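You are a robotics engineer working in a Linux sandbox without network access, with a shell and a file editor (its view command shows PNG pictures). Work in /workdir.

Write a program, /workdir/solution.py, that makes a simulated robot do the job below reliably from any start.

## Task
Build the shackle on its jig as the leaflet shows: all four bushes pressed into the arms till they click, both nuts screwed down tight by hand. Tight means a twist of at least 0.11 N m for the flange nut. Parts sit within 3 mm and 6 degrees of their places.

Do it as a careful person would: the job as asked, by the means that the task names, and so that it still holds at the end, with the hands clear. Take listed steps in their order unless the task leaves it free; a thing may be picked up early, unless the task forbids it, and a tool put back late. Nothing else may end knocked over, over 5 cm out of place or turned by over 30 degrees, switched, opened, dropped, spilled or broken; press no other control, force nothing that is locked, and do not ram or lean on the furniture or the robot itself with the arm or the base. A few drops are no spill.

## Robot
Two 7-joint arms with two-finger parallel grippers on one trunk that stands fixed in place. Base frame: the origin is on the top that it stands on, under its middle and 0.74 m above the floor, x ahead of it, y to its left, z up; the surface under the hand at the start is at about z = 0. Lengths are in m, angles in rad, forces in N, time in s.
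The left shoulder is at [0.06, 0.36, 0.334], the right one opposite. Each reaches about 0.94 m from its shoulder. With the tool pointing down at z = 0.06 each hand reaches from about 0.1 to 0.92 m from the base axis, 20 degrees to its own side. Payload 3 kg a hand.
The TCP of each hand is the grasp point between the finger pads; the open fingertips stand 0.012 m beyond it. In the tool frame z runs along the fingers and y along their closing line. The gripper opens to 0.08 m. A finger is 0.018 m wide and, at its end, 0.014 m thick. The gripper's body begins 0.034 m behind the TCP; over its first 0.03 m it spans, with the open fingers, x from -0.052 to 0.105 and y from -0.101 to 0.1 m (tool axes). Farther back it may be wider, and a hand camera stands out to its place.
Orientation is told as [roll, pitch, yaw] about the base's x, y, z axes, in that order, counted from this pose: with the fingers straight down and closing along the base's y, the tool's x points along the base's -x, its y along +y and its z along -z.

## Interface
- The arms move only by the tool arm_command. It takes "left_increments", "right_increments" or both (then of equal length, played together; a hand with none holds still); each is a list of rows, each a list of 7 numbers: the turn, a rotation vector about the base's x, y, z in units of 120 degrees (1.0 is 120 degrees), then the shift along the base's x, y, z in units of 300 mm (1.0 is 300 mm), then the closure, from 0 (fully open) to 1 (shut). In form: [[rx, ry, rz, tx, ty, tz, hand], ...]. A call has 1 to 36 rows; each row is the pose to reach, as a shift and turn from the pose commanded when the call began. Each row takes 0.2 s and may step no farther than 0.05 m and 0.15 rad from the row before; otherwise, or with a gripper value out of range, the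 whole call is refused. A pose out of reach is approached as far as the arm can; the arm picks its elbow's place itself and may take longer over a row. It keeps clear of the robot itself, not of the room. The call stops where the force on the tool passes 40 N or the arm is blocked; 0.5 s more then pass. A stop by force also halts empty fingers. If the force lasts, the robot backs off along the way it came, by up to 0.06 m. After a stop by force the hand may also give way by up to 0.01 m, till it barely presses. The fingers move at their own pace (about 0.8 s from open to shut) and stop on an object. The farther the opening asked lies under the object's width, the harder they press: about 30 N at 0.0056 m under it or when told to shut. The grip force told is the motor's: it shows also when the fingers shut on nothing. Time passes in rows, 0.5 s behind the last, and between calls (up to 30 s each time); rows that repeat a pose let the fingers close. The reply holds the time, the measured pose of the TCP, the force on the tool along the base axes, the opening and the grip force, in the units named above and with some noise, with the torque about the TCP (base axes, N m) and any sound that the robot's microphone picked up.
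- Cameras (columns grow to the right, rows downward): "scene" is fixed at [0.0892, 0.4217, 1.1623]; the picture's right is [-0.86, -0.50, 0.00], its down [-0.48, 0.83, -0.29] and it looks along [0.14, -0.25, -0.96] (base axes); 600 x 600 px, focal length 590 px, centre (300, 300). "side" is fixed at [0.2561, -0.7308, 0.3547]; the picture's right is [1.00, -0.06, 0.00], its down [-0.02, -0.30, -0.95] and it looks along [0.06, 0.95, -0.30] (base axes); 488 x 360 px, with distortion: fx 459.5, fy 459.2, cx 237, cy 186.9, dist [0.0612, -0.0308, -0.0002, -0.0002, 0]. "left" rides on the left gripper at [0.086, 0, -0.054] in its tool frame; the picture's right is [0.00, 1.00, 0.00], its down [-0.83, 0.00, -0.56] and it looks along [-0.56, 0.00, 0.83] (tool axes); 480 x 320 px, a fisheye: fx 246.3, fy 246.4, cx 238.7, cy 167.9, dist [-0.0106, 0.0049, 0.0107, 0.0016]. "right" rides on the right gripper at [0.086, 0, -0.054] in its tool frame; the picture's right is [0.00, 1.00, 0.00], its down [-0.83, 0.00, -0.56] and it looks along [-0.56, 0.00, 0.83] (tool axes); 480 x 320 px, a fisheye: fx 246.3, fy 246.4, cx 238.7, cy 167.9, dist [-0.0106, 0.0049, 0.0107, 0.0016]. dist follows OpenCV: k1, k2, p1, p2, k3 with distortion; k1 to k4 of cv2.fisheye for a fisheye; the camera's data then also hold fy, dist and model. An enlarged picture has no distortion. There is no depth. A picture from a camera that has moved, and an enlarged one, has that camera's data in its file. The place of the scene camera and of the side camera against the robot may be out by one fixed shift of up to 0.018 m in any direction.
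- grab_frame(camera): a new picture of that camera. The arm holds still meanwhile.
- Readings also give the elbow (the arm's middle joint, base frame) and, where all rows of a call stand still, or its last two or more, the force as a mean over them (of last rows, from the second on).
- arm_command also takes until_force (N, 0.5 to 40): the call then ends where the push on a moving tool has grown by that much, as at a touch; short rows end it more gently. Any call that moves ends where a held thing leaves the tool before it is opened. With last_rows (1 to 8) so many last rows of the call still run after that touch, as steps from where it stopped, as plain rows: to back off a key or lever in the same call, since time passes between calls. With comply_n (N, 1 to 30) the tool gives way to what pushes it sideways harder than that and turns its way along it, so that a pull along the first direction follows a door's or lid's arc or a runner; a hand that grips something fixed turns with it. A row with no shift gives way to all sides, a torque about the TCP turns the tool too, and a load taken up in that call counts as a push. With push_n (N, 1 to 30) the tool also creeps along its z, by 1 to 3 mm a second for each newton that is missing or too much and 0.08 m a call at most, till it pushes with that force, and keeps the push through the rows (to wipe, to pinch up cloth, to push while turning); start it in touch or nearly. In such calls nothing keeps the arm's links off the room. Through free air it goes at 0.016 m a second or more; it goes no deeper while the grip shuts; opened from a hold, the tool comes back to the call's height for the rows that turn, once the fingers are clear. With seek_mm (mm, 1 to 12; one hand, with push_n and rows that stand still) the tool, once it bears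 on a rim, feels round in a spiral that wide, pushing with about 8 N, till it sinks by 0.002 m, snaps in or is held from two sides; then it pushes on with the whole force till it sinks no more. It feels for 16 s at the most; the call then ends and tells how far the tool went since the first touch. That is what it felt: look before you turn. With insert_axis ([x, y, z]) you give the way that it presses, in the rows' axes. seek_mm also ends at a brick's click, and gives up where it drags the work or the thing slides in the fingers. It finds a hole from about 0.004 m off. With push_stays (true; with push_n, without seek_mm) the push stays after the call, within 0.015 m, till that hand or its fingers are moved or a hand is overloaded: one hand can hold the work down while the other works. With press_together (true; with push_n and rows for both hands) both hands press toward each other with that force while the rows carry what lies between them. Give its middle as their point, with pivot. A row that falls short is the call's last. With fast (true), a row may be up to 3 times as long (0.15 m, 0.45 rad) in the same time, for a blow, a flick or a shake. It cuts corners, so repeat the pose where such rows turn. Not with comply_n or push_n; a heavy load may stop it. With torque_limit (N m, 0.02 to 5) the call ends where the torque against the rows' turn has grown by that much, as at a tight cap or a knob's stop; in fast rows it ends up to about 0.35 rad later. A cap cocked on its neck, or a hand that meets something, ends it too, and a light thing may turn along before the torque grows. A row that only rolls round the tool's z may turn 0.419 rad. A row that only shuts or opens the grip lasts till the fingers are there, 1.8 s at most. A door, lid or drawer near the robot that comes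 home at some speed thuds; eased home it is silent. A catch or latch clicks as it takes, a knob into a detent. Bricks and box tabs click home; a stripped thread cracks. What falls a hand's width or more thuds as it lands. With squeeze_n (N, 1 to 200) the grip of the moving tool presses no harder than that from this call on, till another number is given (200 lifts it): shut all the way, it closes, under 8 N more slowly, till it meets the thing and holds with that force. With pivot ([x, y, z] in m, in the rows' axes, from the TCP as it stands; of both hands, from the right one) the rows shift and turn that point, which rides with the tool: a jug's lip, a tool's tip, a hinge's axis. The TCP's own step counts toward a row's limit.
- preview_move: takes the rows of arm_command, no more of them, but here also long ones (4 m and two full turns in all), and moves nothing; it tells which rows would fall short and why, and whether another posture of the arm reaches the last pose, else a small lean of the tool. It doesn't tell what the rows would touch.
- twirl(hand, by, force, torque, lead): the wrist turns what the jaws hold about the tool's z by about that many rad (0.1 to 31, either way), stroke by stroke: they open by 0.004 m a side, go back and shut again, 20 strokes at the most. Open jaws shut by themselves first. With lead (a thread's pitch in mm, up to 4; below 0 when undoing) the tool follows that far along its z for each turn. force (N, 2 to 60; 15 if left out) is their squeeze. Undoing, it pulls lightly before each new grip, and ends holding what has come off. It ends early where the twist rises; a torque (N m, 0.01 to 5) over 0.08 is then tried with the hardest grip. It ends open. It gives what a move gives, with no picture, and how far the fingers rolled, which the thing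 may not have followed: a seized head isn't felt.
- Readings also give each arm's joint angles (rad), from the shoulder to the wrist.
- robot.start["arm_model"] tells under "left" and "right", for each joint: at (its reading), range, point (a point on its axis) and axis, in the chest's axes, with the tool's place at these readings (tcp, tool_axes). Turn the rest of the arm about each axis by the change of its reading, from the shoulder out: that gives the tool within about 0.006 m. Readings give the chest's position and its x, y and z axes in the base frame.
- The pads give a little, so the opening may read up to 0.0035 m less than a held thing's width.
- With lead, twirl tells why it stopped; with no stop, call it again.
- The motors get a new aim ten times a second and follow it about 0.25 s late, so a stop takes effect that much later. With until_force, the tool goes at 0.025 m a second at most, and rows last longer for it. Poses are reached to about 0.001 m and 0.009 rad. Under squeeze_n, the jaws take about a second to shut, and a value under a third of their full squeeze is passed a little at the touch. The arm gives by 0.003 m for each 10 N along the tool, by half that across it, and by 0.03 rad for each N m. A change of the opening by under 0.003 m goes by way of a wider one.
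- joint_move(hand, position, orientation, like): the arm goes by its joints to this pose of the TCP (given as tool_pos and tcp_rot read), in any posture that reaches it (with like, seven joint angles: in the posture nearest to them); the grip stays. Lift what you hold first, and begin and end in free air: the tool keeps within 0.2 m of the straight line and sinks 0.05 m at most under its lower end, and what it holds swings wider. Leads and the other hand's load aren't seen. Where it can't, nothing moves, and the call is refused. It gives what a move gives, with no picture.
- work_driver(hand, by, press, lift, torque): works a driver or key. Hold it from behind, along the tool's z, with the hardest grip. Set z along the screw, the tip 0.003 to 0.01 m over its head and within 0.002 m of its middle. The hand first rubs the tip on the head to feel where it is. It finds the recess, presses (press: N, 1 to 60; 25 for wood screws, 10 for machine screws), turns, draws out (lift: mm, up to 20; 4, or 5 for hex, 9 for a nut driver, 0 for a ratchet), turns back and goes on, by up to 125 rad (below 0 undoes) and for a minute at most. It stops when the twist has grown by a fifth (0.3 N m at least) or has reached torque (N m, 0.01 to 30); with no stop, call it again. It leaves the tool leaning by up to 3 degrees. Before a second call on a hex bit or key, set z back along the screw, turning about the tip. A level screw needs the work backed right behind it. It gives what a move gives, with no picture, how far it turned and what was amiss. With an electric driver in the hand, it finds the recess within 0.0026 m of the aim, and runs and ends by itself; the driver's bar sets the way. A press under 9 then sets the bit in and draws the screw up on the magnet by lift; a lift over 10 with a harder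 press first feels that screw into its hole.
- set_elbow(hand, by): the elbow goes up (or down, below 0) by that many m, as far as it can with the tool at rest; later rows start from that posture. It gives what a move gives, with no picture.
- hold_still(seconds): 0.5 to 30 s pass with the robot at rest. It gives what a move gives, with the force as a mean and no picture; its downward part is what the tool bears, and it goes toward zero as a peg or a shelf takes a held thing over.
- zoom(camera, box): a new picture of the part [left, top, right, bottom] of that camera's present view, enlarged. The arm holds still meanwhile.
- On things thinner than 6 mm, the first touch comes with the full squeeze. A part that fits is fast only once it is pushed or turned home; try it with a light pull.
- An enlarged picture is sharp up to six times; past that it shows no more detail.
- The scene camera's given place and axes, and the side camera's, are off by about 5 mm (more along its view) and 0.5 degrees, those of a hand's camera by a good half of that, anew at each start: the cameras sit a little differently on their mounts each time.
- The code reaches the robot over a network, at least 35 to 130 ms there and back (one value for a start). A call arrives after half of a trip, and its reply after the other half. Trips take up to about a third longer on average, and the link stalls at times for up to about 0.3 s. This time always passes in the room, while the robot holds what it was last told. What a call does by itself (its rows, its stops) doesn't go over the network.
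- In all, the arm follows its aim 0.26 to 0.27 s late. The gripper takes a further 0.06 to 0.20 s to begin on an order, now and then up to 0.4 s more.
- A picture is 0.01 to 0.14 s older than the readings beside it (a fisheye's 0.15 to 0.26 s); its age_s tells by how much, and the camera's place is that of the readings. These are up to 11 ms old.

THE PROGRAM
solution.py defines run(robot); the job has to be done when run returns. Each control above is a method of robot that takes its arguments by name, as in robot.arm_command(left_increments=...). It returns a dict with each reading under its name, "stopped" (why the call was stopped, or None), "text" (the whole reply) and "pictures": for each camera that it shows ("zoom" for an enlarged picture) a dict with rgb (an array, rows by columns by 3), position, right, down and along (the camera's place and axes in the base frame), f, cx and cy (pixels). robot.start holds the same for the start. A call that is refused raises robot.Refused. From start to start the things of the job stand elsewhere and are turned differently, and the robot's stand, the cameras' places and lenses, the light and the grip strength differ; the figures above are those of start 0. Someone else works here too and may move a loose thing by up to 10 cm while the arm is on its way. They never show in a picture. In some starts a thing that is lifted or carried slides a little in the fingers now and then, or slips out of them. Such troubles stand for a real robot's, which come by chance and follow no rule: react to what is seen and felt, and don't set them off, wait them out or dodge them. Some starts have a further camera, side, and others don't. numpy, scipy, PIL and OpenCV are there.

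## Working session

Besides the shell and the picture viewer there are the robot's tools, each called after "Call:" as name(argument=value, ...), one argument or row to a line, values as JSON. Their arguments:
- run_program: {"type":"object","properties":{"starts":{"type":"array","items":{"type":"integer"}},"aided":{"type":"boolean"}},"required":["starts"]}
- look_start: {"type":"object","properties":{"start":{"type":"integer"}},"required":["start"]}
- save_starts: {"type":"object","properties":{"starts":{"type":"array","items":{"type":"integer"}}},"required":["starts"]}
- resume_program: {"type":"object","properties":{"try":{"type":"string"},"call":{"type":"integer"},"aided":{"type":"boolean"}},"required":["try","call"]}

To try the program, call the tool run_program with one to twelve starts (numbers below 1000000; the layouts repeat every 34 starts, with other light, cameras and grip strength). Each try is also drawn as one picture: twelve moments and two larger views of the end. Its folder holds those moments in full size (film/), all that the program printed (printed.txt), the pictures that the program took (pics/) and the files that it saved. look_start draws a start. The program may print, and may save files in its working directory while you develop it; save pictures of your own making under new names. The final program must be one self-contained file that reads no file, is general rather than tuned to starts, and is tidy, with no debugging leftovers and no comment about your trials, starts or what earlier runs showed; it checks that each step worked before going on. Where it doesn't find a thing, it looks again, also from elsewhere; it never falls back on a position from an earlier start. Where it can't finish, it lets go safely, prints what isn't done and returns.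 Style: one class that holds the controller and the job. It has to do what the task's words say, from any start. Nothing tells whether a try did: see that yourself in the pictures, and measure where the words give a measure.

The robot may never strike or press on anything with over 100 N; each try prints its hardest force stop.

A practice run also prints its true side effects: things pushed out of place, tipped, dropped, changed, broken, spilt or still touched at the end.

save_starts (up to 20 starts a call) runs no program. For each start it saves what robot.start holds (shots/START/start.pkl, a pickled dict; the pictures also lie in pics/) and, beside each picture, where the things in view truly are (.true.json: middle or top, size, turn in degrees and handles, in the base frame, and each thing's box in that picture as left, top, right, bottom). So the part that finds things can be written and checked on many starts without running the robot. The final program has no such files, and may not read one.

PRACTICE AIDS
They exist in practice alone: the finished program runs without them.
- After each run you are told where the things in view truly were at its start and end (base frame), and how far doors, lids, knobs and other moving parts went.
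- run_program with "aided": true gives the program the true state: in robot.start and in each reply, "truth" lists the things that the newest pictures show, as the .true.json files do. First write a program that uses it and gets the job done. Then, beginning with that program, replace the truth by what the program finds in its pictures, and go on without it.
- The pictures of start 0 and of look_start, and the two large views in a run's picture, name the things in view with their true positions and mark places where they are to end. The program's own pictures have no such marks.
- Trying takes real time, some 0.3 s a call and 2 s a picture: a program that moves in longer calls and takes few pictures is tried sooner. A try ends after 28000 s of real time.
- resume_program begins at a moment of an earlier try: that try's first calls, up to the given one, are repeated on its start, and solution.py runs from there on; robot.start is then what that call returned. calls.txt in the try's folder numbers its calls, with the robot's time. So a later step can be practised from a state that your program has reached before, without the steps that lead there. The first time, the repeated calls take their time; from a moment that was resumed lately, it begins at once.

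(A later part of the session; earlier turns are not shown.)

```bash
cd /workdir && cat src/c_motion.py src/d_look.py
```

```text
SIDES = {'left': 1, 'right': -1}
OTHER = {'left': 'right', 'right': 'left'}
OPEN, SLACK = 80, 10
PITCH, TIGHT, THREAD, NUT_GRIP = 1.75, 0.2, 28, 17
PECKS = [(0, 0, 0)] * 2 + [(radius * np.cos(0.8 * pi * i), radius * np.sin(0.8 * pi * i), 0)
                           for radius in (0.9, 1.8) for i in range(5)]
TWISTS = [(0, 0, radians(degrees)) for degrees in (0, 7, -7, 14, -14, 21, -21, 28, -28, 35, -35, 42, -42, 49, -49)]
PRODS = ((0, 0, (-27, -15, 0, 20, 35, 48, 55, 59)), (OPEN, -0.21, (55, 58)), (OPEN, 0.21, (55, 58)))
COST = attrgetter('cost')
STEPS = [(kind, x, z) for kind, z in (('bolt', 12), ('arm', 24), ('bush', 26), ('spacer', 46), ('arm', 68), ('bush', 70),
                                      ('nut', 90)) for x in ((0,) if kind in LINKS else ENDS)]


def among(thing, things):
    return any(thing is each for each in things)


class ShackleBuilder:
    """Controls the robot and does the job. A step that fails raises RuntimeError."""

    def __init__(self, robot):
        self.robot = robot
        self.now = robot.start
        self.heard = ''
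        self.moved = False
        self.lens = {hand: robot.start['pictures'][hand] for hand in SIDES}
        self.links = {hand: {key: np.array(value) for key, value in robot.start['arm_model'][hand].items()}
                      for hand in SIDES}
        self.chest = 1000 * np.array(robot.start['chest position'])
        self.mount = {hand: MOUNT for hand in SIDES}
        self.aim = {hand: self.pose(hand) for hand in SIDES}
        self.landings = {hand: 1 for hand in SIDES}
        self.opening = {hand: OPEN for hand in SIDES}
        self.held = {hand: None for hand in SIDES}
        self.things = []
        self.built = []
        self.jig = np.eye(4)
        self.barred = []
        self.unsure = False
        self.lookouts = cycle(((350, 100, 480), (320, 40, 440), (380, 150, 460)))

    # ------------------------------------------------------------ readings

    def call(self, control, **arguments):
        try:
            self.now = getattr(self.robot, control)(**arguments)
        except self.robot.Refused as refusal:
            raise RuntimeError(f'{control} was refused: {refusal}') from refusal
        self.heard += self.now['text']
        self.moved = control != 'hold_still'

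    def pose(self, hand):
        axes = Rotation.from_euler('xyz', self.now[hand + '_tcp_rot']).as_matrix()
        return frame(axes, 1000 * np.array(self.now[hand + '_tool_pos'])) @ DOWN

    def joints(self, hand):
        return np.array(self.now[hand + '_joint angles'])

    def width(self, hand):
        return 1000 * self.now[hand + '_gripper_width']

    def force(self, hand):
        return np.array(self.now[hand + '_ft_force'])

    # ------------------------------------------------------------ kinematics and clearance

    def chain(self, hand, angles):
        """For rows of joint angles: a point on each joint's axis, these axes, and the tool's pose."""
        links, count = self.links[hand], len(angles)
        axes, origin = np.tile(np.eye(3), (count, 1, 1)), np.tile(self.chest, (count, 1))
        points, spindles = np.zeros((2, count, 7, 3))
        for i, (point, axis) in enumerate(zip(1000 * links['point'], links['axis'])):
            points[:, i], spindles[:, i] = axes @ point + origin, axes @ axis
            axes = axes @ Rotation.from_rotvec(np.outer(angles[:, i] - links['at'][i], axis)).as_matrix()
            origin = points[:, i] - axes @ point
        poses = np.tile(np.eye(4), (count, 1, 1))
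        poses[:, :3, :3], poses[:, :3, 3] = axes @ links['tool_axes'].T, axes @ (1000 * links['tcp']) + origin
        return points, spindles, poses

    def postures(self, hand, goals, angles=None, rounds=36):
        """Joint angles for tool poses, with the elbow up, and how strained each is (inf if out of reach)."""
        goals, links = np.array(goals), self.links[hand]
        low, high = (links['range'] + (0.08, -0.08)).T
        if angles is None:
            wrists = goals[:, :3, 3] - 200 * goals[:, :3, 2] - 1000 * links['point'][0]
            angles = np.tile([0, 0.1, 0, 2.2, 0, 0.7, 0], (len(goals), 1))
            angles[:, 0] = np.arctan2(wrists[:, 1], wrists[:, 0]) * links['axis'][0][2]
            _, spindles, poses = self.chain(hand, angles)
            rest = poses[:, :3, :3].transpose(0, 2, 1) @ goals[:, :3, :3]
            roll = np.arctan2(rest[:, 1, 0] - rest[:, 0, 1], rest[:, 0, 0] + rest[:, 1, 1])
            roll *= np.sign(spindles[0, 6] @ poses[0, :3, 2])
            middle = (low[6] + high[6]) / 2
            angles[:, 6] = (roll - middle + pi) % (2 * pi) - pi + middle
        for count in range(rounds):
            points, spindles, poses = self.chain(hand, angles)
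            twist = Rotation.from_matrix(goals[:, :3, :3] @ poses[:, :3, :3].transpose(0, 2, 1)).as_rotvec()
            error = np.c_[goals[:, :3, 3] - poses[:, :3, 3], 200 * twist][..., None]
            effect = np.concatenate([np.cross(spindles, poses[:, None, :3, 3] - points), 200 * spindles], 2)
            pull = (-0.2 * angles * (0, 0, 1, 0, 0.1, 0, 0) * (count < rounds - 10))[..., None]
            for _ in range(2):
                jacobian = effect.transpose(0, 2, 1)
                step = pull + effect @ np.linalg.solve(jacobian @ effect + 200 * np.eye(6), error - jacobian @ pull)
                step = step[..., 0]
                effect = effect * ~((angles >= high) & (step > 0) | (angles <= low) & (step < 0))[..., None]
            angles = np.clip(angles + step / np.maximum(1, np.abs(step).max(1, keepdims=True) / 0.4), low, high)
        margin = np.minimum(angles - low, high - angles)
        strain = (np.maximum(0, 1 - margin / (0.3, 0.2, 0.3, 0.2, 0.3, 0.3, 0.4)) ** 2).sum(1)
        strain += np.abs(angles[:, 2]) + 0.2 * np.abs(angles[:, 4]) + 3 * np.maximum(0, 0.9 - angles[:, 3])
        return angles, np.where(norm(error, axis=(1, 2)) < 0.5, strain, np.inf)

    def obstacles(self, *without):
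        """The things that stand on the table, and points all over them and the robot's stand."""
        things = [thing for thing in self.things if not among(thing, (*without, *self.held.values()))]
        return things, np.vstack([ROBOT_SKIN] + [carry(thing.pose, SHAPES[thing.kind].skin) for thing in things])

    def arm_gap(self, hand, angles, points):
        """The room between the wrist and forearm at rows of joint angles and the table or the points."""
        joints = self.chain(hand, np.atleast_2d(angles))[0]
        balls = np.vstack([joints[:, 4] + part * (joints[:, 3] - joints[:, 4]) for part in (0, 0.25, 0.5)])
        points = points[points[:, 2] > balls[:, 2].min() - 110]
        leeway = np.where(np.abs(points[:, 1]) > 200, 32, 20) * ((points[:, 0] < 200) & (points[:, 2] > 120))
        return min(headroom(balls), *((norm(points - ball, axis=1) + leeway).min(initial=200) for ball in balls)) - 85

    def stances(self, hand, offers, obstacles, back=100, tight=False):
        """Of offers of a tool pose, an opening and a cost: those that the hand can take and leave, cheapest first.

        Tight ones, a little nearer to things, come in too where the hand holds a part: no grip is just as planned.
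        """
        least = -1.5 * bool(tight or self.held[hand])
        shoulder = self.chest + (60, 360 * SIDES[hand], 0)
        offers = [Record(hand=hand, **vars(offer)) for offer in offers
                  if norm(offer.pose[:3, 3] - 200 * offer.pose[:3, 2] - shoulder) < 780]
        for offer in offers:
            offer.cost += np.arccos(-0.9999 * offer.pose[2, 2]) + max(0, -100 - SIDES[hand] * offer.pose[1, 3]) / 200
        offers.sort(key=COST)
        for barred in (each for each in self.barred if each.hand == hand):
            offers = [offer for offer in offers if (np.abs(offer.pose - barred.pose)[:3] > (0.13, 0.13, 0.13, 12)).any()]
        obstacles, waiting = (obstacles[0], np.vstack([obstacles[1], SHOULDERS[OTHER[hand]]])), []
        while offers:
            batch, offers = offers[:36], offers[36:]
            rooms = [hand_room(offer.pose, offer.opening, *obstacles) for offer in batch]
            batch = [(offer, room) for offer, room in zip(batch, rooms) if room > least]
            if batch:
                poses = [offer.pose @ shift(z=-way) for offer, _ in batch for way in (0, back)]
                angles, strains = self.postures(hand, poses)
                for (offer, room), row, strain in zip(batch, angles[::2], strains.reshape(-1, 2).max(1)):
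                    offer.angles, offer.cost = row, offer.cost + strain + max(0, 1 - room / 8) + 2 * (room < 0)
                    waiting += [offer] * bool(strain < 3)
                waiting.sort(key=COST)
            while waiting and (not offers or waiting[0].cost < offers[0].cost + 0.5):
                offer = waiting.pop(0)
                ways = [offer.pose @ shift(z=-back * part) for part in (0.2, 0.5, 1)] + [shift(z=12) @ offer.pose]
                if (self.arm_gap(hand, offer.angles, obstacles[1]) > 0
                        and all(hand_room(pose, offer.opening, *obstacles) > least for pose in ways)):
                    yield offer

    def best_stance(self, hands, offers, obstacles, back=100):
        return next(merge(*(self.stances(hand, offers, obstacles, back) for hand in hands), key=COST), None)

    # ------------------------------------------------------------ moves

    def rows(self, hand, poses):
        rows, last = [], np.zeros(3)
        for way, spin in (difference(self.aim[hand], pose) for pose in poses):
            last = min(spin, spin * (1 - 2 * pi / (norm(spin) + 1e-9)), key=lambda each: norm(each - last))
            rows.append(np.r_[last / radians(120), way / 300, 1 - self.opening[hand] / OPEN].tolist())
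        return {hand + '_increments': rows}

    def play(self, hand, poses, **options):
        """One call through the poses; tells whether nothing stopped the hand."""
        self.call('arm_command', **self.rows(hand, poses), **options)
        through = not self.now['stopped'] and not any('out of reach' in key for key in self.now)
        self.reckon(hand, poses[-1], through)
        part = self.held[hand]
        if part and self.width(hand) < 3:
            self.held[hand], self.unsure = None, True
            raise RuntimeError(f'the {part.kind} has slipped out of the fingers')
        return through

    def reckon(self, hand, aim, through):
        """Keeps track of the commanded pose.

        The arm lands a little beside its aim, anew with each move, so the aim is reckoned from the
        commands and drawn to the readings only slowly.
        """
        here, (way, spin) = self.pose(hand), difference(self.aim[hand], aim)
        if 'is now the measured one' in self.now['text']:
            aim = here
        elif not through:
            aim = shift(*way * (way @ (here - aim)[:3, 3]) / (way @ way + 1e-9)) @ aim
        miss, twist = difference(aim, here)
        free = norm(self.force(hand)) < 4
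        if norm(miss) > (2 if free else 6) or norm(twist) > 0.025:
            self.reckon_anew(hand)
            return
        gains = [0, 0]
        if free and through and norm(way) > 3:
            self.landings[hand] = min(5, self.landings[hand] + 1)
            gains = [1 / self.landings[hand], 0.3 * (norm(spin) > 0.03)]
        self.aim[hand] = frame(Rotation.from_rotvec(gains[1] * twist).as_matrix() @ aim[:3, :3], aim[:3, 3] + gains[0] * miss)

    def reckon_anew(self, hand):
        self.aim[hand], self.landings[hand] = self.pose(hand), 1

    def glide(self, hand, path, pace=46, rest=0, **options):
        """Goes through poses in straight lines; tells whether nothing stopped the hand."""
        poses = [self.aim[hand]]
        for goal in path:
            start = poses[-1]
            way, spin = difference(start, goal)
            count = int(np.ceil(max(norm(way) / pace, norm(spin) / 0.125)))
            for part in np.arange(1, count + 1) / count:
                poses.append(frame(Rotation.from_rotvec(part * spin).as_matrix() @ start[:3, :3],
                                   start[:3, 3] + part * way))
        poses = (poses[1:] or poses) + [poses[-1]] * rest
        while poses:
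            count = 1
            while count < min(36, len(poses)) and norm(difference(self.aim[hand], poses[count])[1]) < 2.9:
                count += 1
            if not self.play(hand, poses[:count], **options):
                return False
            poses = poses[count:]
            if poses and norm(difference(self.aim[hand], poses[0])[0]) > 49:
                poses.insert(0, shift(*0.5 * (self.aim[hand] - poses[0])[:3, 3]) @ poses[0])
        return True

    def settle(self, hand, goal):
        """Sees that the hand has come to a pose."""
        for _ in range(4):
            if apart(self.aim[hand], goal) < 0.7:
                return
            self.glide(hand, [goal], pace=15, rest=1)
        if apart(self.pose(hand), goal) > 4:
            raise RuntimeError(f'the {hand} hand does not get to its place')

    def set_opening(self, hand, opening):
        self.opening[hand] = opening
        self.play(hand, [self.aim[hand]] * 2)

    def routes(self, hand, goal):
        """Lists of poses that lead to the goal clear of all things: out and up, across by the joints, down and in."""
        things, points = self.obstacles()
        points = np.vstack([points, SHOULDERS[OTHER[hand]], carry(self.pose(OTHER[hand]), HAND_SKIN)])
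        ends, held = (self.aim[hand], goal), self.held[hand]
        angles, strain = self.postures(hand, [goal])
        load = carry(inv(held.grasp), SHAPES[held.kind].skin[::5]) if held else np.zeros((1, 3))
        opening = held.width if held else max(self.opening[hand], self.width(hand))

        def room(pose, margin=0):
            return min(gaps(carry(pose, load), things).min() / 1.5, hand_room(pose, opening + margin, things, points))

        def free(pose):
            margin = min(18, *(apart(pose, end) / 5 - 3 for end in ends))
            return room(pose, max(0, margin)) > margin

        @cache
        def leg(end, height, back, ahead):
            poses = [ends[end], ends[end] @ shift(z=-back)]
            poses.append(shift(ahead, 0, max(0, height - poses[1][2, 3])) @ poses[1])
            least = min(0, room(poses[0])) - 2
            clear = all(room(pose) > least for i in (0, 1) for pose in np.linspace(poses[i], poses[i + 1], 8)[1:])
            return poses if clear else None

        lowest, detours = min(end[2, 3] for end in ends), list(product((0, 100), (0, 140)))
        options = product(np.arange(lowest, max(lowest + 1, 460) * np.isfinite(strain[0]), 30), detours, detours)
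        for height, *ways in sorted(options, key=lambda option: option[0] + 0.7 * np.sum(option[1:])):
            out, back = (leg(end, height, *way) for end, way in enumerate(ways))
            if not out or not back:
                continue
            first, last = self.postures(hand, [out[2], back[2]], np.array([self.joints(hand), angles[0]]), 12)[0]
            sweep = np.linspace(first, last, 3 + int(np.abs(last - first).max() / 0.08))
            arc, chord = self.chain(hand, sweep)[2], np.linspace(out[2], back[2], len(sweep))
            for straight in (0.5, 0, 1):
                path = arc.copy()
                path[:, :3, 3] += straight * (chord - arc)[:, :3, 3]
                path[:, 2, 3] = np.maximum(path[:, 2, 3], height)
                if all(map(free, path[1:-1])):
                    passing, strains = self.postures(hand, path[1:-1:3], sweep[1:-1:3], 12)
                    if strains.max() < np.inf and self.arm_gap(hand, passing, points) > -10:
                        yield [*out[1:], *path[3:-2:3], *back[::-1]]
                        break

    def cross(self, hand, goal, onward=()):
        """Follows the first route that the robot can take to the goal and onward; tells whether it got there."""
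        for _ in range(2):
            route = next((route for route in islice(self.routes(hand, goal), 40) if self.allows(hand, [*route, *onward])),
                         None)
            if route is None:
                break
            if self.glide(hand, route, rest=2):
                return True
        return False

    def allows(self, hand, poses):
        """Whether the robot's own limits let a hand go through the poses."""
        return 'would fall short' not in self.robot.preview_move(**self.rows(hand, poses))['text']

    def arrive(self, hand, goal, stance=None):
        """Takes a hand to a pose in free air, if it can go there and on to the stance; else the stance is barred."""
        other = OTHER[hand]
        if not self.held[other] and SIDES[other] * self.pose(other)[1, 3] < min(750, 700 - SIDES[hand] * goal[1, 3]):
            self.park(other)
        if self.cross(hand, goal, [stance.pose] if stance else []):
            self.settle(hand, goal)
            return True
        self.barred += [stance] * bool(stance)
        return False

    def travel(self, hand, goal, stance=None):
        if not self.arrive(hand, goal, stance):
            raise RuntimeError(f'the {hand} hand finds no way')

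    def park(self, hand):
        if not self.cross(hand, tool((140, 820 * SIDES[hand], 400), SIDES[hand])):
            raise RuntimeError(f'the {hand} hand cannot get out of the way')

    # ------------------------------------------------------------ pictures

    def look(self, hand, point, radius):
        """An enlarged picture of what lies that near to a point, from where the hand is."""
        if self.moved:
            self.call('hold_still', seconds=0.5)
        lens, pose = self.lens[hand], self.pose(hand)
        x, y, z = carry(inv(pose @ self.mount[hand]), point)
        aside = np.hypot(x, y) + 1e-9
        scale = lens['f'] * np.arctan2(aside, z) / aside
        half = np.clip(1.08 * lens['f'] * np.arctan2(radius, norm((x, y, z))), 30, 158)
        u, v = np.clip((lens['cx'] + scale * x, lens['cy'] + scale * y), half, (480 - half, 320 - half))
        reply = self.robot.zoom(camera=hand, box=[int(u - half), int(v - half), int(u + half), int(v + half)])
        shot = reply['pictures']['zoom']
        picture = Record(rgb=shot['rgb'], f=shot['f'], centre=np.array((shot['cx'], shot['cy'])) - 0.5,
                         hand=hand, tool=pose, width=self.width(hand), camera=pose @ self.mount[hand])
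        find_edges(picture)
        return picture

    def photograph_table(self):
        """Pictures of the whole work area, straight down from six places, other ones than last time."""
        pictures, (x, inner, height) = [], next(self.lookouts)
        for hand, side in SIDES.items():
            for y in side * (inner + np.array((0, 200, 400))):
                if self.arrive(hand, viewpoint((x, y, 0), 0, -CAMERA_TILT, height)):
                    pictures += [self.look(hand, (x + dx, y + dy, 0), 165) for dx in (-170, 120) for dy in (-150, 150)]
        return pictures

    def find_fixtures(self, pictures):
        """Finds the jig, the leaflet and both kit boards."""
        maps = edge_maps(pictures)

        def places(kind, lying, degrees, count):
            return [pose for _, pose in scan(maps, kind, lying, [0], radians(degrees), count)]

        def fitted(kind, pose):
            views = showing(pictures, pose[:3, 3], 100)
            return refine(kind, pose, views, FLAT, (7, 5, 3, 2, 2), shift(*pose[:3, 3]))

        jig = places('jig', np.eye(4), range(0, 360, 3), 1)[0]
        self.things = [max((fitted('jig', jig @ spin) for spin in spins(2)), key=attrgetter('clear')),
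                       fitted('leaflet', places('leaflet', turn('z', -pi / 2) @ turn('x', 1.1), range(-25, 26), 1)[0])]
        first, *others = places('spacer board', np.eye(4), range(-45, 45, 2), 30)
        boards = [first] + [pose for pose in others if norm(pose[:3, 3] - first[:3, 3]) > 220][:1]
        self.things += max(([fitted(kind, pose) for kind, pose in zip(kinds, boards)]
                            for kinds in (PLATES[1:], PLATES[:0:-1])), key=lambda pair: sum(each.clear for each in pair))

    def photograph_jig(self):
        """Pictures of each of the jig's two sockets in turn, from all round and by both hands."""
        jig, pictures = self.things[0].pose, []
        for hand in reversed(SIDES):
            views = []
            for yaw, along, reach in zip(radians((0, 90, 180, 270)), (-40, 40, 40, -40), (220, 300, 300, 220)):
                offers = [Record(pose=viewpoint(carry(jig, (along, 0, 15)), yaw + aside, pitch, reach), opening=OPEN,
                                 cost=abs(aside)) for aside, pitch in product((-0.35, 0, 0.35), (-0.2, 0, 0.25, 0.5))]
                views += islice(self.stances(hand, offers, self.obstacles(), 0), 1)
            for view in sorted(views, key=lambda view: view.angles[6]):
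                if self.arrive(hand, view.pose):
                    pictures += [self.look(hand, carry(jig, (x, 0, 15)), 58) for x in (-52, 52)]
        return pictures

    def calibrate(self, overview, pictures):
        """Learns how the cameras sit on the hands, and where the jig is."""
        self.mount, self.jig = fit_mounts(self.things[0].pose, pictures, overview)
        for picture in pictures + overview:
            picture.camera = picture.tool @ self.mount[picture.hand]
            find_edges(picture)
        self.things = [refine(thing.kind, thing.pose, showing(overview, thing.pose[:3, 3], 100), FLAT, (7, 5, 3, 2, 2))
                       for thing in self.things]
        self.things[0].pose = self.jig
        if clearness('jig', self.jig, pictures) < 0.2:
            raise RuntimeError('the cameras do not make out the jig')

    def find_loose_parts(self, pictures):
        """Finds all parts that are not built in yet."""
        self.things = [thing for thing in self.things if not self.loose(thing)]
        wanted = {kind: count - sum(thing.kind == kind for thing in self.things) for kind, count in KIT.items()}
        self.things += find_parts(pictures, self.things, wanted)
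        self.unsure = False

    def loose(self, thing):
        return thing.kind in KIT and not among(thing, self.built)

    def inspect(self, hand, part, pictures):
        """Adds a close picture of a part to the earlier ones and finds the part anew; tells whether it is there."""
        radius = norm(SHAPES[part.kind].skin - middle(part.kind), axis=1).max()
        pictures.append(self.look(hand, carry(part.pose, middle(part.kind)), radius + 10))
        starts = [part.pose]
        if len(pictures) == 1 and part.kind in ('bush', 'nut'):
            starts.append(part.pose @ shift(*middle(part.kind)) @ turn('x', pi) @ shift(*-middle(part.kind)))
        offers = []
        for pose in starts:
            if len(pictures) == 1:
                pose = search(part.kind, pose, pictures, shifted(pose, 7, 0.7), 0.6)
            if part.kind == 'nut':
                pose = search(part.kind, pose, pictures, [pose @ turn('z', a) for a in radians(np.arange(-30, 30, 2))], 0.3)
            level = min(lean(pose), pi - lean(pose)) < 0.02 and part.kind != 'spacer'
            spread = (1, 1, 0.1, 0.002, 0.002, 0.05) if level else (1, 1, 1, 0.05, 0.05, 0.05)
            offers.append(refine(part.kind, pose, pictures, spread, (2, 1.5, 1, 0.7, 0.5, 0.4)))
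        best = max(offers, key=attrgetter('clear'))
        body, plates = carry(best.pose, SHAPES[part.kind].skin), [each for each in self.things if each.kind in PLATES]
        sunk = (PLATE * (gaps(body * (1, 1, 0) + (0, 0, PLATE / 2), plates) < -3) - body[:, 2]).max()
        part.pose = shift(z=sunk * (0 < sunk < 5)) @ best.pose
        part.clear = clearness(part.kind, best.pose, pictures[-1:])
        return part.clear > 0.22

    def check_grip(self, hand, with_flats=False):
        """Looks how the held part sits in the fingers: at a bolt's head, at the nearer eye of a link."""
        part, pose = self.held[hand], self.pose(hand)
        seen, camera = pose @ inv(part.grasp), (pose @ self.mount[hand])[:3, 3]
        spots = {'bolt': [(0, 0, 8)], 'bush': [middle('bush')], 'nut': [middle('nut')]}.get(
            part.kind, [middle(part.kind) + (x, 0, 0) for x in ENDS])
        pictures = [self.look(hand, min(carry(seen, spots), key=lambda spot: norm(spot - camera)), 23)]
        part.grasp, part.clear = fit_grip(part.kind, part.grasp, pictures, with_flats)
```

```bash
cd /workdir && sed -n 1,270p src/e_job.py
```

```text
    # ------------------------------------------------------------ planning

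    def seating(self, hand, part, grip, seat):
        """The best stance in which a part that is held so is let go on its seat."""
        if seat is None or part.kind == 'nut' and (grip.grasp[2, 2] > -0.99 or grip.width > 20):
            return None
        offers = [Record(seat=seat @ side, height=height, pose=shift(z=height) @ seat @ side @ grip.grasp,
                         opening=grip.width + SLACK, cost=height / 100)
                  for side, height in product(symmetries(part.kind), (9, 26) if part.kind == 'bush' else (0,))]
        return self.best_stance([hand], offers, self.obstacles(part), 50)

    def free_spots(self, hand, part):
        """Some places for a part, each with its cost: roomy, off the jig and in easy reach of both hands."""
        points = self.obstacles(part)[1]
        spots = np.array(list(product(range(200, 510, 30), range(-480, 490, 30))))
        room, elbow_room = (cKDTree(points[points[:, 2] > height, :2]).query(spots)[0] for height in (-9, 70))
        room -= np.abs(SHAPES[part.kind].skin - middle(part.kind)).max()
        own, other = (norm(spots - (60, 360 * SIDES[each]), axis=1) for each in (hand, OTHER[hand]))
        costs = (np.maximum(0, 50 - room) / 30 + 100 * (room < 10) + np.maximum(0, 130 - elbow_room) / 50
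                 + np.maximum(0, 330 - np.minimum(own, other)) / 50 + np.maximum(0, own - 600) / 50
                 + np.maximum(0, other - 600) / 200 + np.maximum(0, 170 - norm(spots - self.jig[:2, 3], axis=1)) / 20)
        found = []
        while len(found) < 6 and costs.min() < 100:
            found.append((costs.min(), shift(*spots[costs.argmin()])))
            costs[norm(spots - spots[costs.argmin()], axis=1) < 70] = 100
        return found

    def placing(self, hand, part, grip, rest, ways):
        """The best stance in which a part that is held so is let go on a free spot, in one of the ways, to rest so."""
        offers = [Record(seat=spot @ spin @ way, rest=spot @ spin @ rest, pose=spot @ spin @ way @ grip.grasp,
                         opening=grip.width + SLACK, cost=cost + 1.5 * i)
                  for (cost, spot), spin, (i, way) in product(self.free_spots(hand, part), spins(8), enumerate(ways))]
        return self.best_stance([hand], offers, self.obstacles(part), 50)

    def staging(self, hand, part, grip, seat=None):
        """The best stance in which a part that is held so is stood upright; a small one may tip there by itself."""
        ways = [side for side in symmetries(part.kind) if (side @ grip.grasp)[2, 2] < -0.5][:1]
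        if not ways:
            return None
        if part.kind in ('bush', 'nut'):
            axis = np.cross(grip.grasp[:3, 2], (0, 0, -1)) / max(0.7, norm(grip.grasp[:2, 2]))
            ways.append(grounded(part.kind, nudge(np.r_[0, 0, 0, 0.3 * axis])))
        return self.placing(hand, part, grip, ways[0], ways)

    def shifting(self, hand, part, grip, seat=None):
        """The best stance in which a part that is held so is laid down elsewhere just as it lay."""
        rest = grounded(part.kind, part.pose)
        return self.placing(hand, part, grip, rest, [rest])

    def meeting(self, giver, part, grip, seat=None):
        """Where, and with which grip, the other hand takes over a part that is held so and is to be seated."""
        if seat is None:
            return None
        grasp, obstacles = grip.grasp, self.obstacles(part)
        giving = carry(grasp, np.vstack([HAND_SKIN, skin(fingers(grip.width), 5), skin(fingers(grip.width + SLACK), 5)]))
        choices = [each for each in grips(part.kind, np.eye(4))
                   if each.cost < (0.45 if part.kind == 'bolt' else 0.05) and HOLDS[part.kind][each.family[0]].pose[2, 2] < -0.999]
        for each in choices:
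            local = carry(inv(each.grasp), giving)
            each.room = min(distance(HAND_BODY + fingers(each.width + slack), local + (0, 0, back)).min()
                            for slack, back in ((0, 0), (SLACK, 0), (SLACK, 15)))
        for taking in sorted((each for each in choices if each.room > 1.5), key=lambda each: -each.room)[:3]:
            across = grasp[:3, 2] - taking.grasp[:3, 2]
            aside = np.cross(across, grasp[:3, 1] + 0.1 * grasp[:3, 0])
            axes = np.c_[np.cross(across, aside), across, aside]
            facing = frame(axes / norm(axes, axis=0), grasp[:3, 3])
            poses = [shift(*point) @ turn('z', pi * (giver == 'left')) @ turn('y', angle) @ inv(facing)
                     for point in ((450, 0, 200), (420, 0, 280), (480, 0, 360)) for angle in radians(range(0, 360, 30))]
            both = []
            for hand, held in ((giver, grip), (OTHER[giver], taking)):
                offers = [Record(index=i, pose=pose @ held.grasp, opening=OPEN, cost=pose[2, 3] / 300)
                          for i, pose in enumerate(poses)]
                both.append({stance.index: stance for stance in self.stances(hand, offers, obstacles, 80)})
            pairs = [(both[0][i], both[1][i]) for i in both[0] if i in both[1]]
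            if pairs:
                return Record(stances=min(pairs, key=lambda pair: sum(map(COST, pair))), grip=taking, cost=0)
        return None

    def plan_pick(self, part, seat, known):
        """The best stance for picking a part up so that it can be seated, else staged, handed over or shifted."""
        obstacles, ways = self.obstacles(part), grips(part.kind, part.pose)
        poses = part.pose @ np.array([grip.grasp for grip in ways])

        def picks(hand):
            here = self.pose(hand)
            moves = (norm(poses[:, :3, 3] - 70 * poses[:, :3, 2] - here[:3, 3], axis=1)
                     + 70 * norm(poses[:, :3, :3] - here[:3, :3], axis=(1, 2)))
            offers = [Record(grip=grip, pose=pose, opening=grip.width + SLACK, cost=grip.cost + min(1, move / 200))
                      for grip, pose, move in zip(ways, poses, moves) if pose[2, 2] < -0.45]
            return self.stances(hand, offers, obstacles, tight=True)

        sequels = (self.seating, self.staging, self.meeting, self.shifting)
        for sequel, stream in zip(sequels, tee(merge(*map(picks, SIDES), key=COST), len(sequels))):
            tries, best, least = set(), None, np.inf
            for pick in stream:
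                key = sequel.__name__, pick.hand, pick.grip.family
                tries.add(key)
                if pick.cost > least - 1.3 or len(tries) > 30:
                    break
                if key not in known:
                    known[key] = sequel(pick.hand, part, pick.grip, seat)
                if known[key] and pick.cost + known[key].cost < least:
                    best, least = pick, pick.cost + known[key].cost
            if best:
                return best
        return None

    # ------------------------------------------------------------ handling

    def feel(self, hand, goal, force, pace=1.2):
        """Goes slowly to a pose or to a touch; tells whether it got there untouched."""
        return self.glide(hand, [goal], pace=pace, until_force=force)

    def take(self, hand, part, grip, goal):
        """Goes gently to a pose and shuts the fingers, which centre the part; tells whether they have it."""
        for left in (2, 1, 0):
            free = self.feel(hand, goal, 6, 5)
            along, _, deep = miss = (inv(goal) @ self.pose(hand))[:3, 3]
            if free and (norm(miss) < 1.3 or not left):
                break
            if norm(miss) > 6 or not left:
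                return False
            self.glide(hand, [goal @ shift(z=-8)], pace=8)
            self.reckon_anew(hand)
        self.set_opening(hand, 0)
        if not -4 < self.width(hand) - grip.width < 1.5:
            self.set_opening(hand, max(grip.width, self.width(hand)) + SLACK)
            return False
        part.grasp, part.width, self.held[hand] = grip.grasp @ shift(along, 0, deep), grip.width, part
        return True

    def let_go(self, hand, back=50):
        self.held[hand] = None
        self.set_opening(hand, self.width(hand) + SLACK + 1)
        self.glide(hand, [self.aim[hand] @ shift(z=-back)], pace=12)

    def confirm(self, hand, part, pictures):
        if not self.inspect(hand, part, pictures):
            self.unsure = True
            raise RuntimeError(f'the {part.kind} is not where it was')

    def grab(self, part, seat):
        """Grips a part after looks from nearer and nearer; gives the hand that has it, None if none can get at it."""
        pictures, known = [], {}
        for _ in range(12):
            pick = self.plan_pick(part, seat, known)
            if not pick:
                break
            hand, goal = pick.hand, pick.pose @ shift(z=-40 if pictures else -100)
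            self.opening[hand] = pick.opening
            if len(pictures) < 2 or apart(self.pose(hand), goal) > 12:
                if self.arrive(hand, goal, pick) and len(pictures) < 5:
                    self.confirm(hand, part, pictures)
            elif not self.allows(hand, [goal, pick.pose]):
                self.barred.append(pick)
            else:
                self.glide(hand, [goal], pace=15, rest=1)
                if self.take(hand, part, pick.grip, pick.pose):
                    return hand
                self.unsure, self.barred = True, self.barred + [pick]
                self.glide(hand, [goal], pace=12)
                raise RuntimeError(f'the fingers did not get the {part.kind}')
        return None

    def hand_over(self, giver, meeting):
        """Passes the held part to the other hand, which takes it by its upper end."""
        taker, part = OTHER[giver], self.held[giver]
        giving, grip = meeting.stances[0], meeting.grip
        self.opening[taker] = grip.width + SLACK
        for stance in meeting.stances:
            self.travel(stance.hand, stance.pose @ shift(z=-80), stance)
        self.settle(giver, giving.pose)
        self.check_grip(giver)
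        goal = self.pose(giver) @ inv(part.grasp) @ grip.grasp
        self.settle(taker, goal @ shift(z=-25))
        if not self.take(taker, part, grip, goal):
            self.barred.append(giving)
            self.glide(taker, [goal @ shift(z=-80)])
            raise RuntimeError(f'the {part.kind} did not pass from hand to hand')
        self.let_go(giver, 100)
        self.glide(taker, [self.aim[taker] @ shift(z=-60)])

    def put_down(self, hand):
        """Sets the held part down: upright on a free spot if this hand can, else as it lay, there or where it was."""
        part = self.held[hand]
        stance = (self.staging(hand, part, part) or self.shifting(hand, part, part)
                  or Record(hand=hand, seat=part.pose, rest=part.pose, pose=part.pose @ part.grasp))
        self.travel(hand, shift(z=14) @ stance.pose, stance)
        self.check_grip(hand)
        if self.feel(hand, shift(z=8) @ stance.seat @ part.grasp, 4, 4):
            self.feel(hand, shift(z=-6) @ stance.seat @ part.grasp, 3)
        part.pose = stance.rest
        self.let_go(hand)

    def hover(self, stance):
        """Takes the held part over its seat and looks how it is held; gives the stance that suits that."""
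        hand, part = stance.hand, self.held[stance.hand]
        for _ in range(2):
            self.travel(hand, shift(z=entry(part.kind, stance.seat) + 28 - stance.height) @ stance.pose, stance)
            self.check_grip(hand, True)
            if apart(stance.pose, shift(z=stance.height) @ stance.seat @ part.grasp) < 8:
                return stance
            stance = self.seating(hand, part, part, stance.seat)
            if not stance:
                raise RuntimeError(f'the {part.kind} has shifted in the fingers')
        self.travel(hand, shift(z=entry(part.kind, stance.seat) + 28 - stance.height) @ stance.pose, stance)
        return stance

    def put_on(self, stance):
        """Lowers the held part into its socket or over the bolts, with pecks round about where it catches."""
        hand, seat, part = stance.hand, stance.seat, self.held[stance.hand]
        top, obstacles = entry(part.kind, seat), self.obstacles()

        def over(height, x=0, y=0, angle=0):
            goal = shift(x, y, height) @ seat @ turn('z', angle) @ part.grasp
            askew = (goal - self.pose(hand))[:3, :3] @ inv(part.grasp)[:3, 3]
            return shift(*askew * (part.kind == 'bolt' and norm(askew) < 1.5)) @ goal

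        pecks = [twist for twist in TWISTS if part.kind == 'bolt'
                 and hand_room(over(0, *twist), part.width + SLACK, *obstacles) > -2] + PECKS
        self.glide(hand, [over(top + 12)], pace=15)
        self.glide(hand, [over(top + 3)], pace=5)
        entered = top - 2.5
        if part.kind == 'nut':
            self.glide(hand, [over(top + 3, 4)], pace=3)
            self.feel(hand, over(top - 4, 4), 4, 1)
            entered = self.height(hand, seat) - 1.4
            say('rim', entered + 1.4 - top)
            self.glide(hand, [over(top + 2, 4)], pace=3)
        for x, y, angle in pecks:
            self.glide(hand, [over(top + 2, x, y, angle)], pace=3)
            free = self.feel(hand, over(top - 7, x, y, angle), 7, 1)
            say('peck', np.array((x, y, angle)), round(self.height(hand, seat) - top, 1), (self.pose(hand) @ inv(part.grasp) - seat)[:2, 3], self.force(hand))
            self.unsure = self.height(hand, seat) > top + 4
            if self.unsure:
                break
            if self.height(hand, seat) > entered:
                continue
            free = (free and self.feel(hand, over(min(top - 7, stance.height + 4), angle=angle), 7, 5)
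                    and self.feel(hand, over(stance.height if part.kind == 'bush' else -12, angle=angle), 4))
            say('down', (self.pose(hand) @ inv(part.grasp) - seat)[:3, 3], self.force(hand), free)
            low, high = {'bolt': (-2.5, 2.5), 'nut': (5, top)}.get(part.kind, (-6, 6))
            if part.kind == 'bush' or not free and low < self.height(hand, seat) < high:
                return
        self.barred.append(stance)
        self.glide(hand, [over(top + 28)], pace=12)
        raise RuntimeError(f'the {part.kind} does not go on')

    def height(self, hand, seat):
        """How far the held part is over its seat."""
        return (self.pose(hand) @ inv(self.held[hand].grasp))[2, 3] - seat[2, 3]

    def retake(self, stance, part):
        """Grips a part anew that has slipped out over its seat, if it has fallen into place."""
        hand, grip = stance.hand, Record(grasp=inv(stance.seat) @ stance.pose, width=part.width)
        self.set_opening(hand, stance.opening)
        self.unsure = not self.take(hand, part, grip, shift(z=10 * (part.kind == 'nut')) @ stance.pose)
        self.glide(hand, [shift(z=entry(part.kind, stance.seat) + 28) @ stance.pose], pace=8)

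    # ------------------------------------------------------------ the job

    def holder(self):
        return next((hand for hand in SIDES if self.held[hand]), None)

    def bring(self, parts, seat=None):
        """Gets the first of the parts that can be had into the hand that can best go on with it; gives that hand."""
        hand = self.holder()
        if hand and not among(self.held[hand], parts):
            self.put_down(hand)
```

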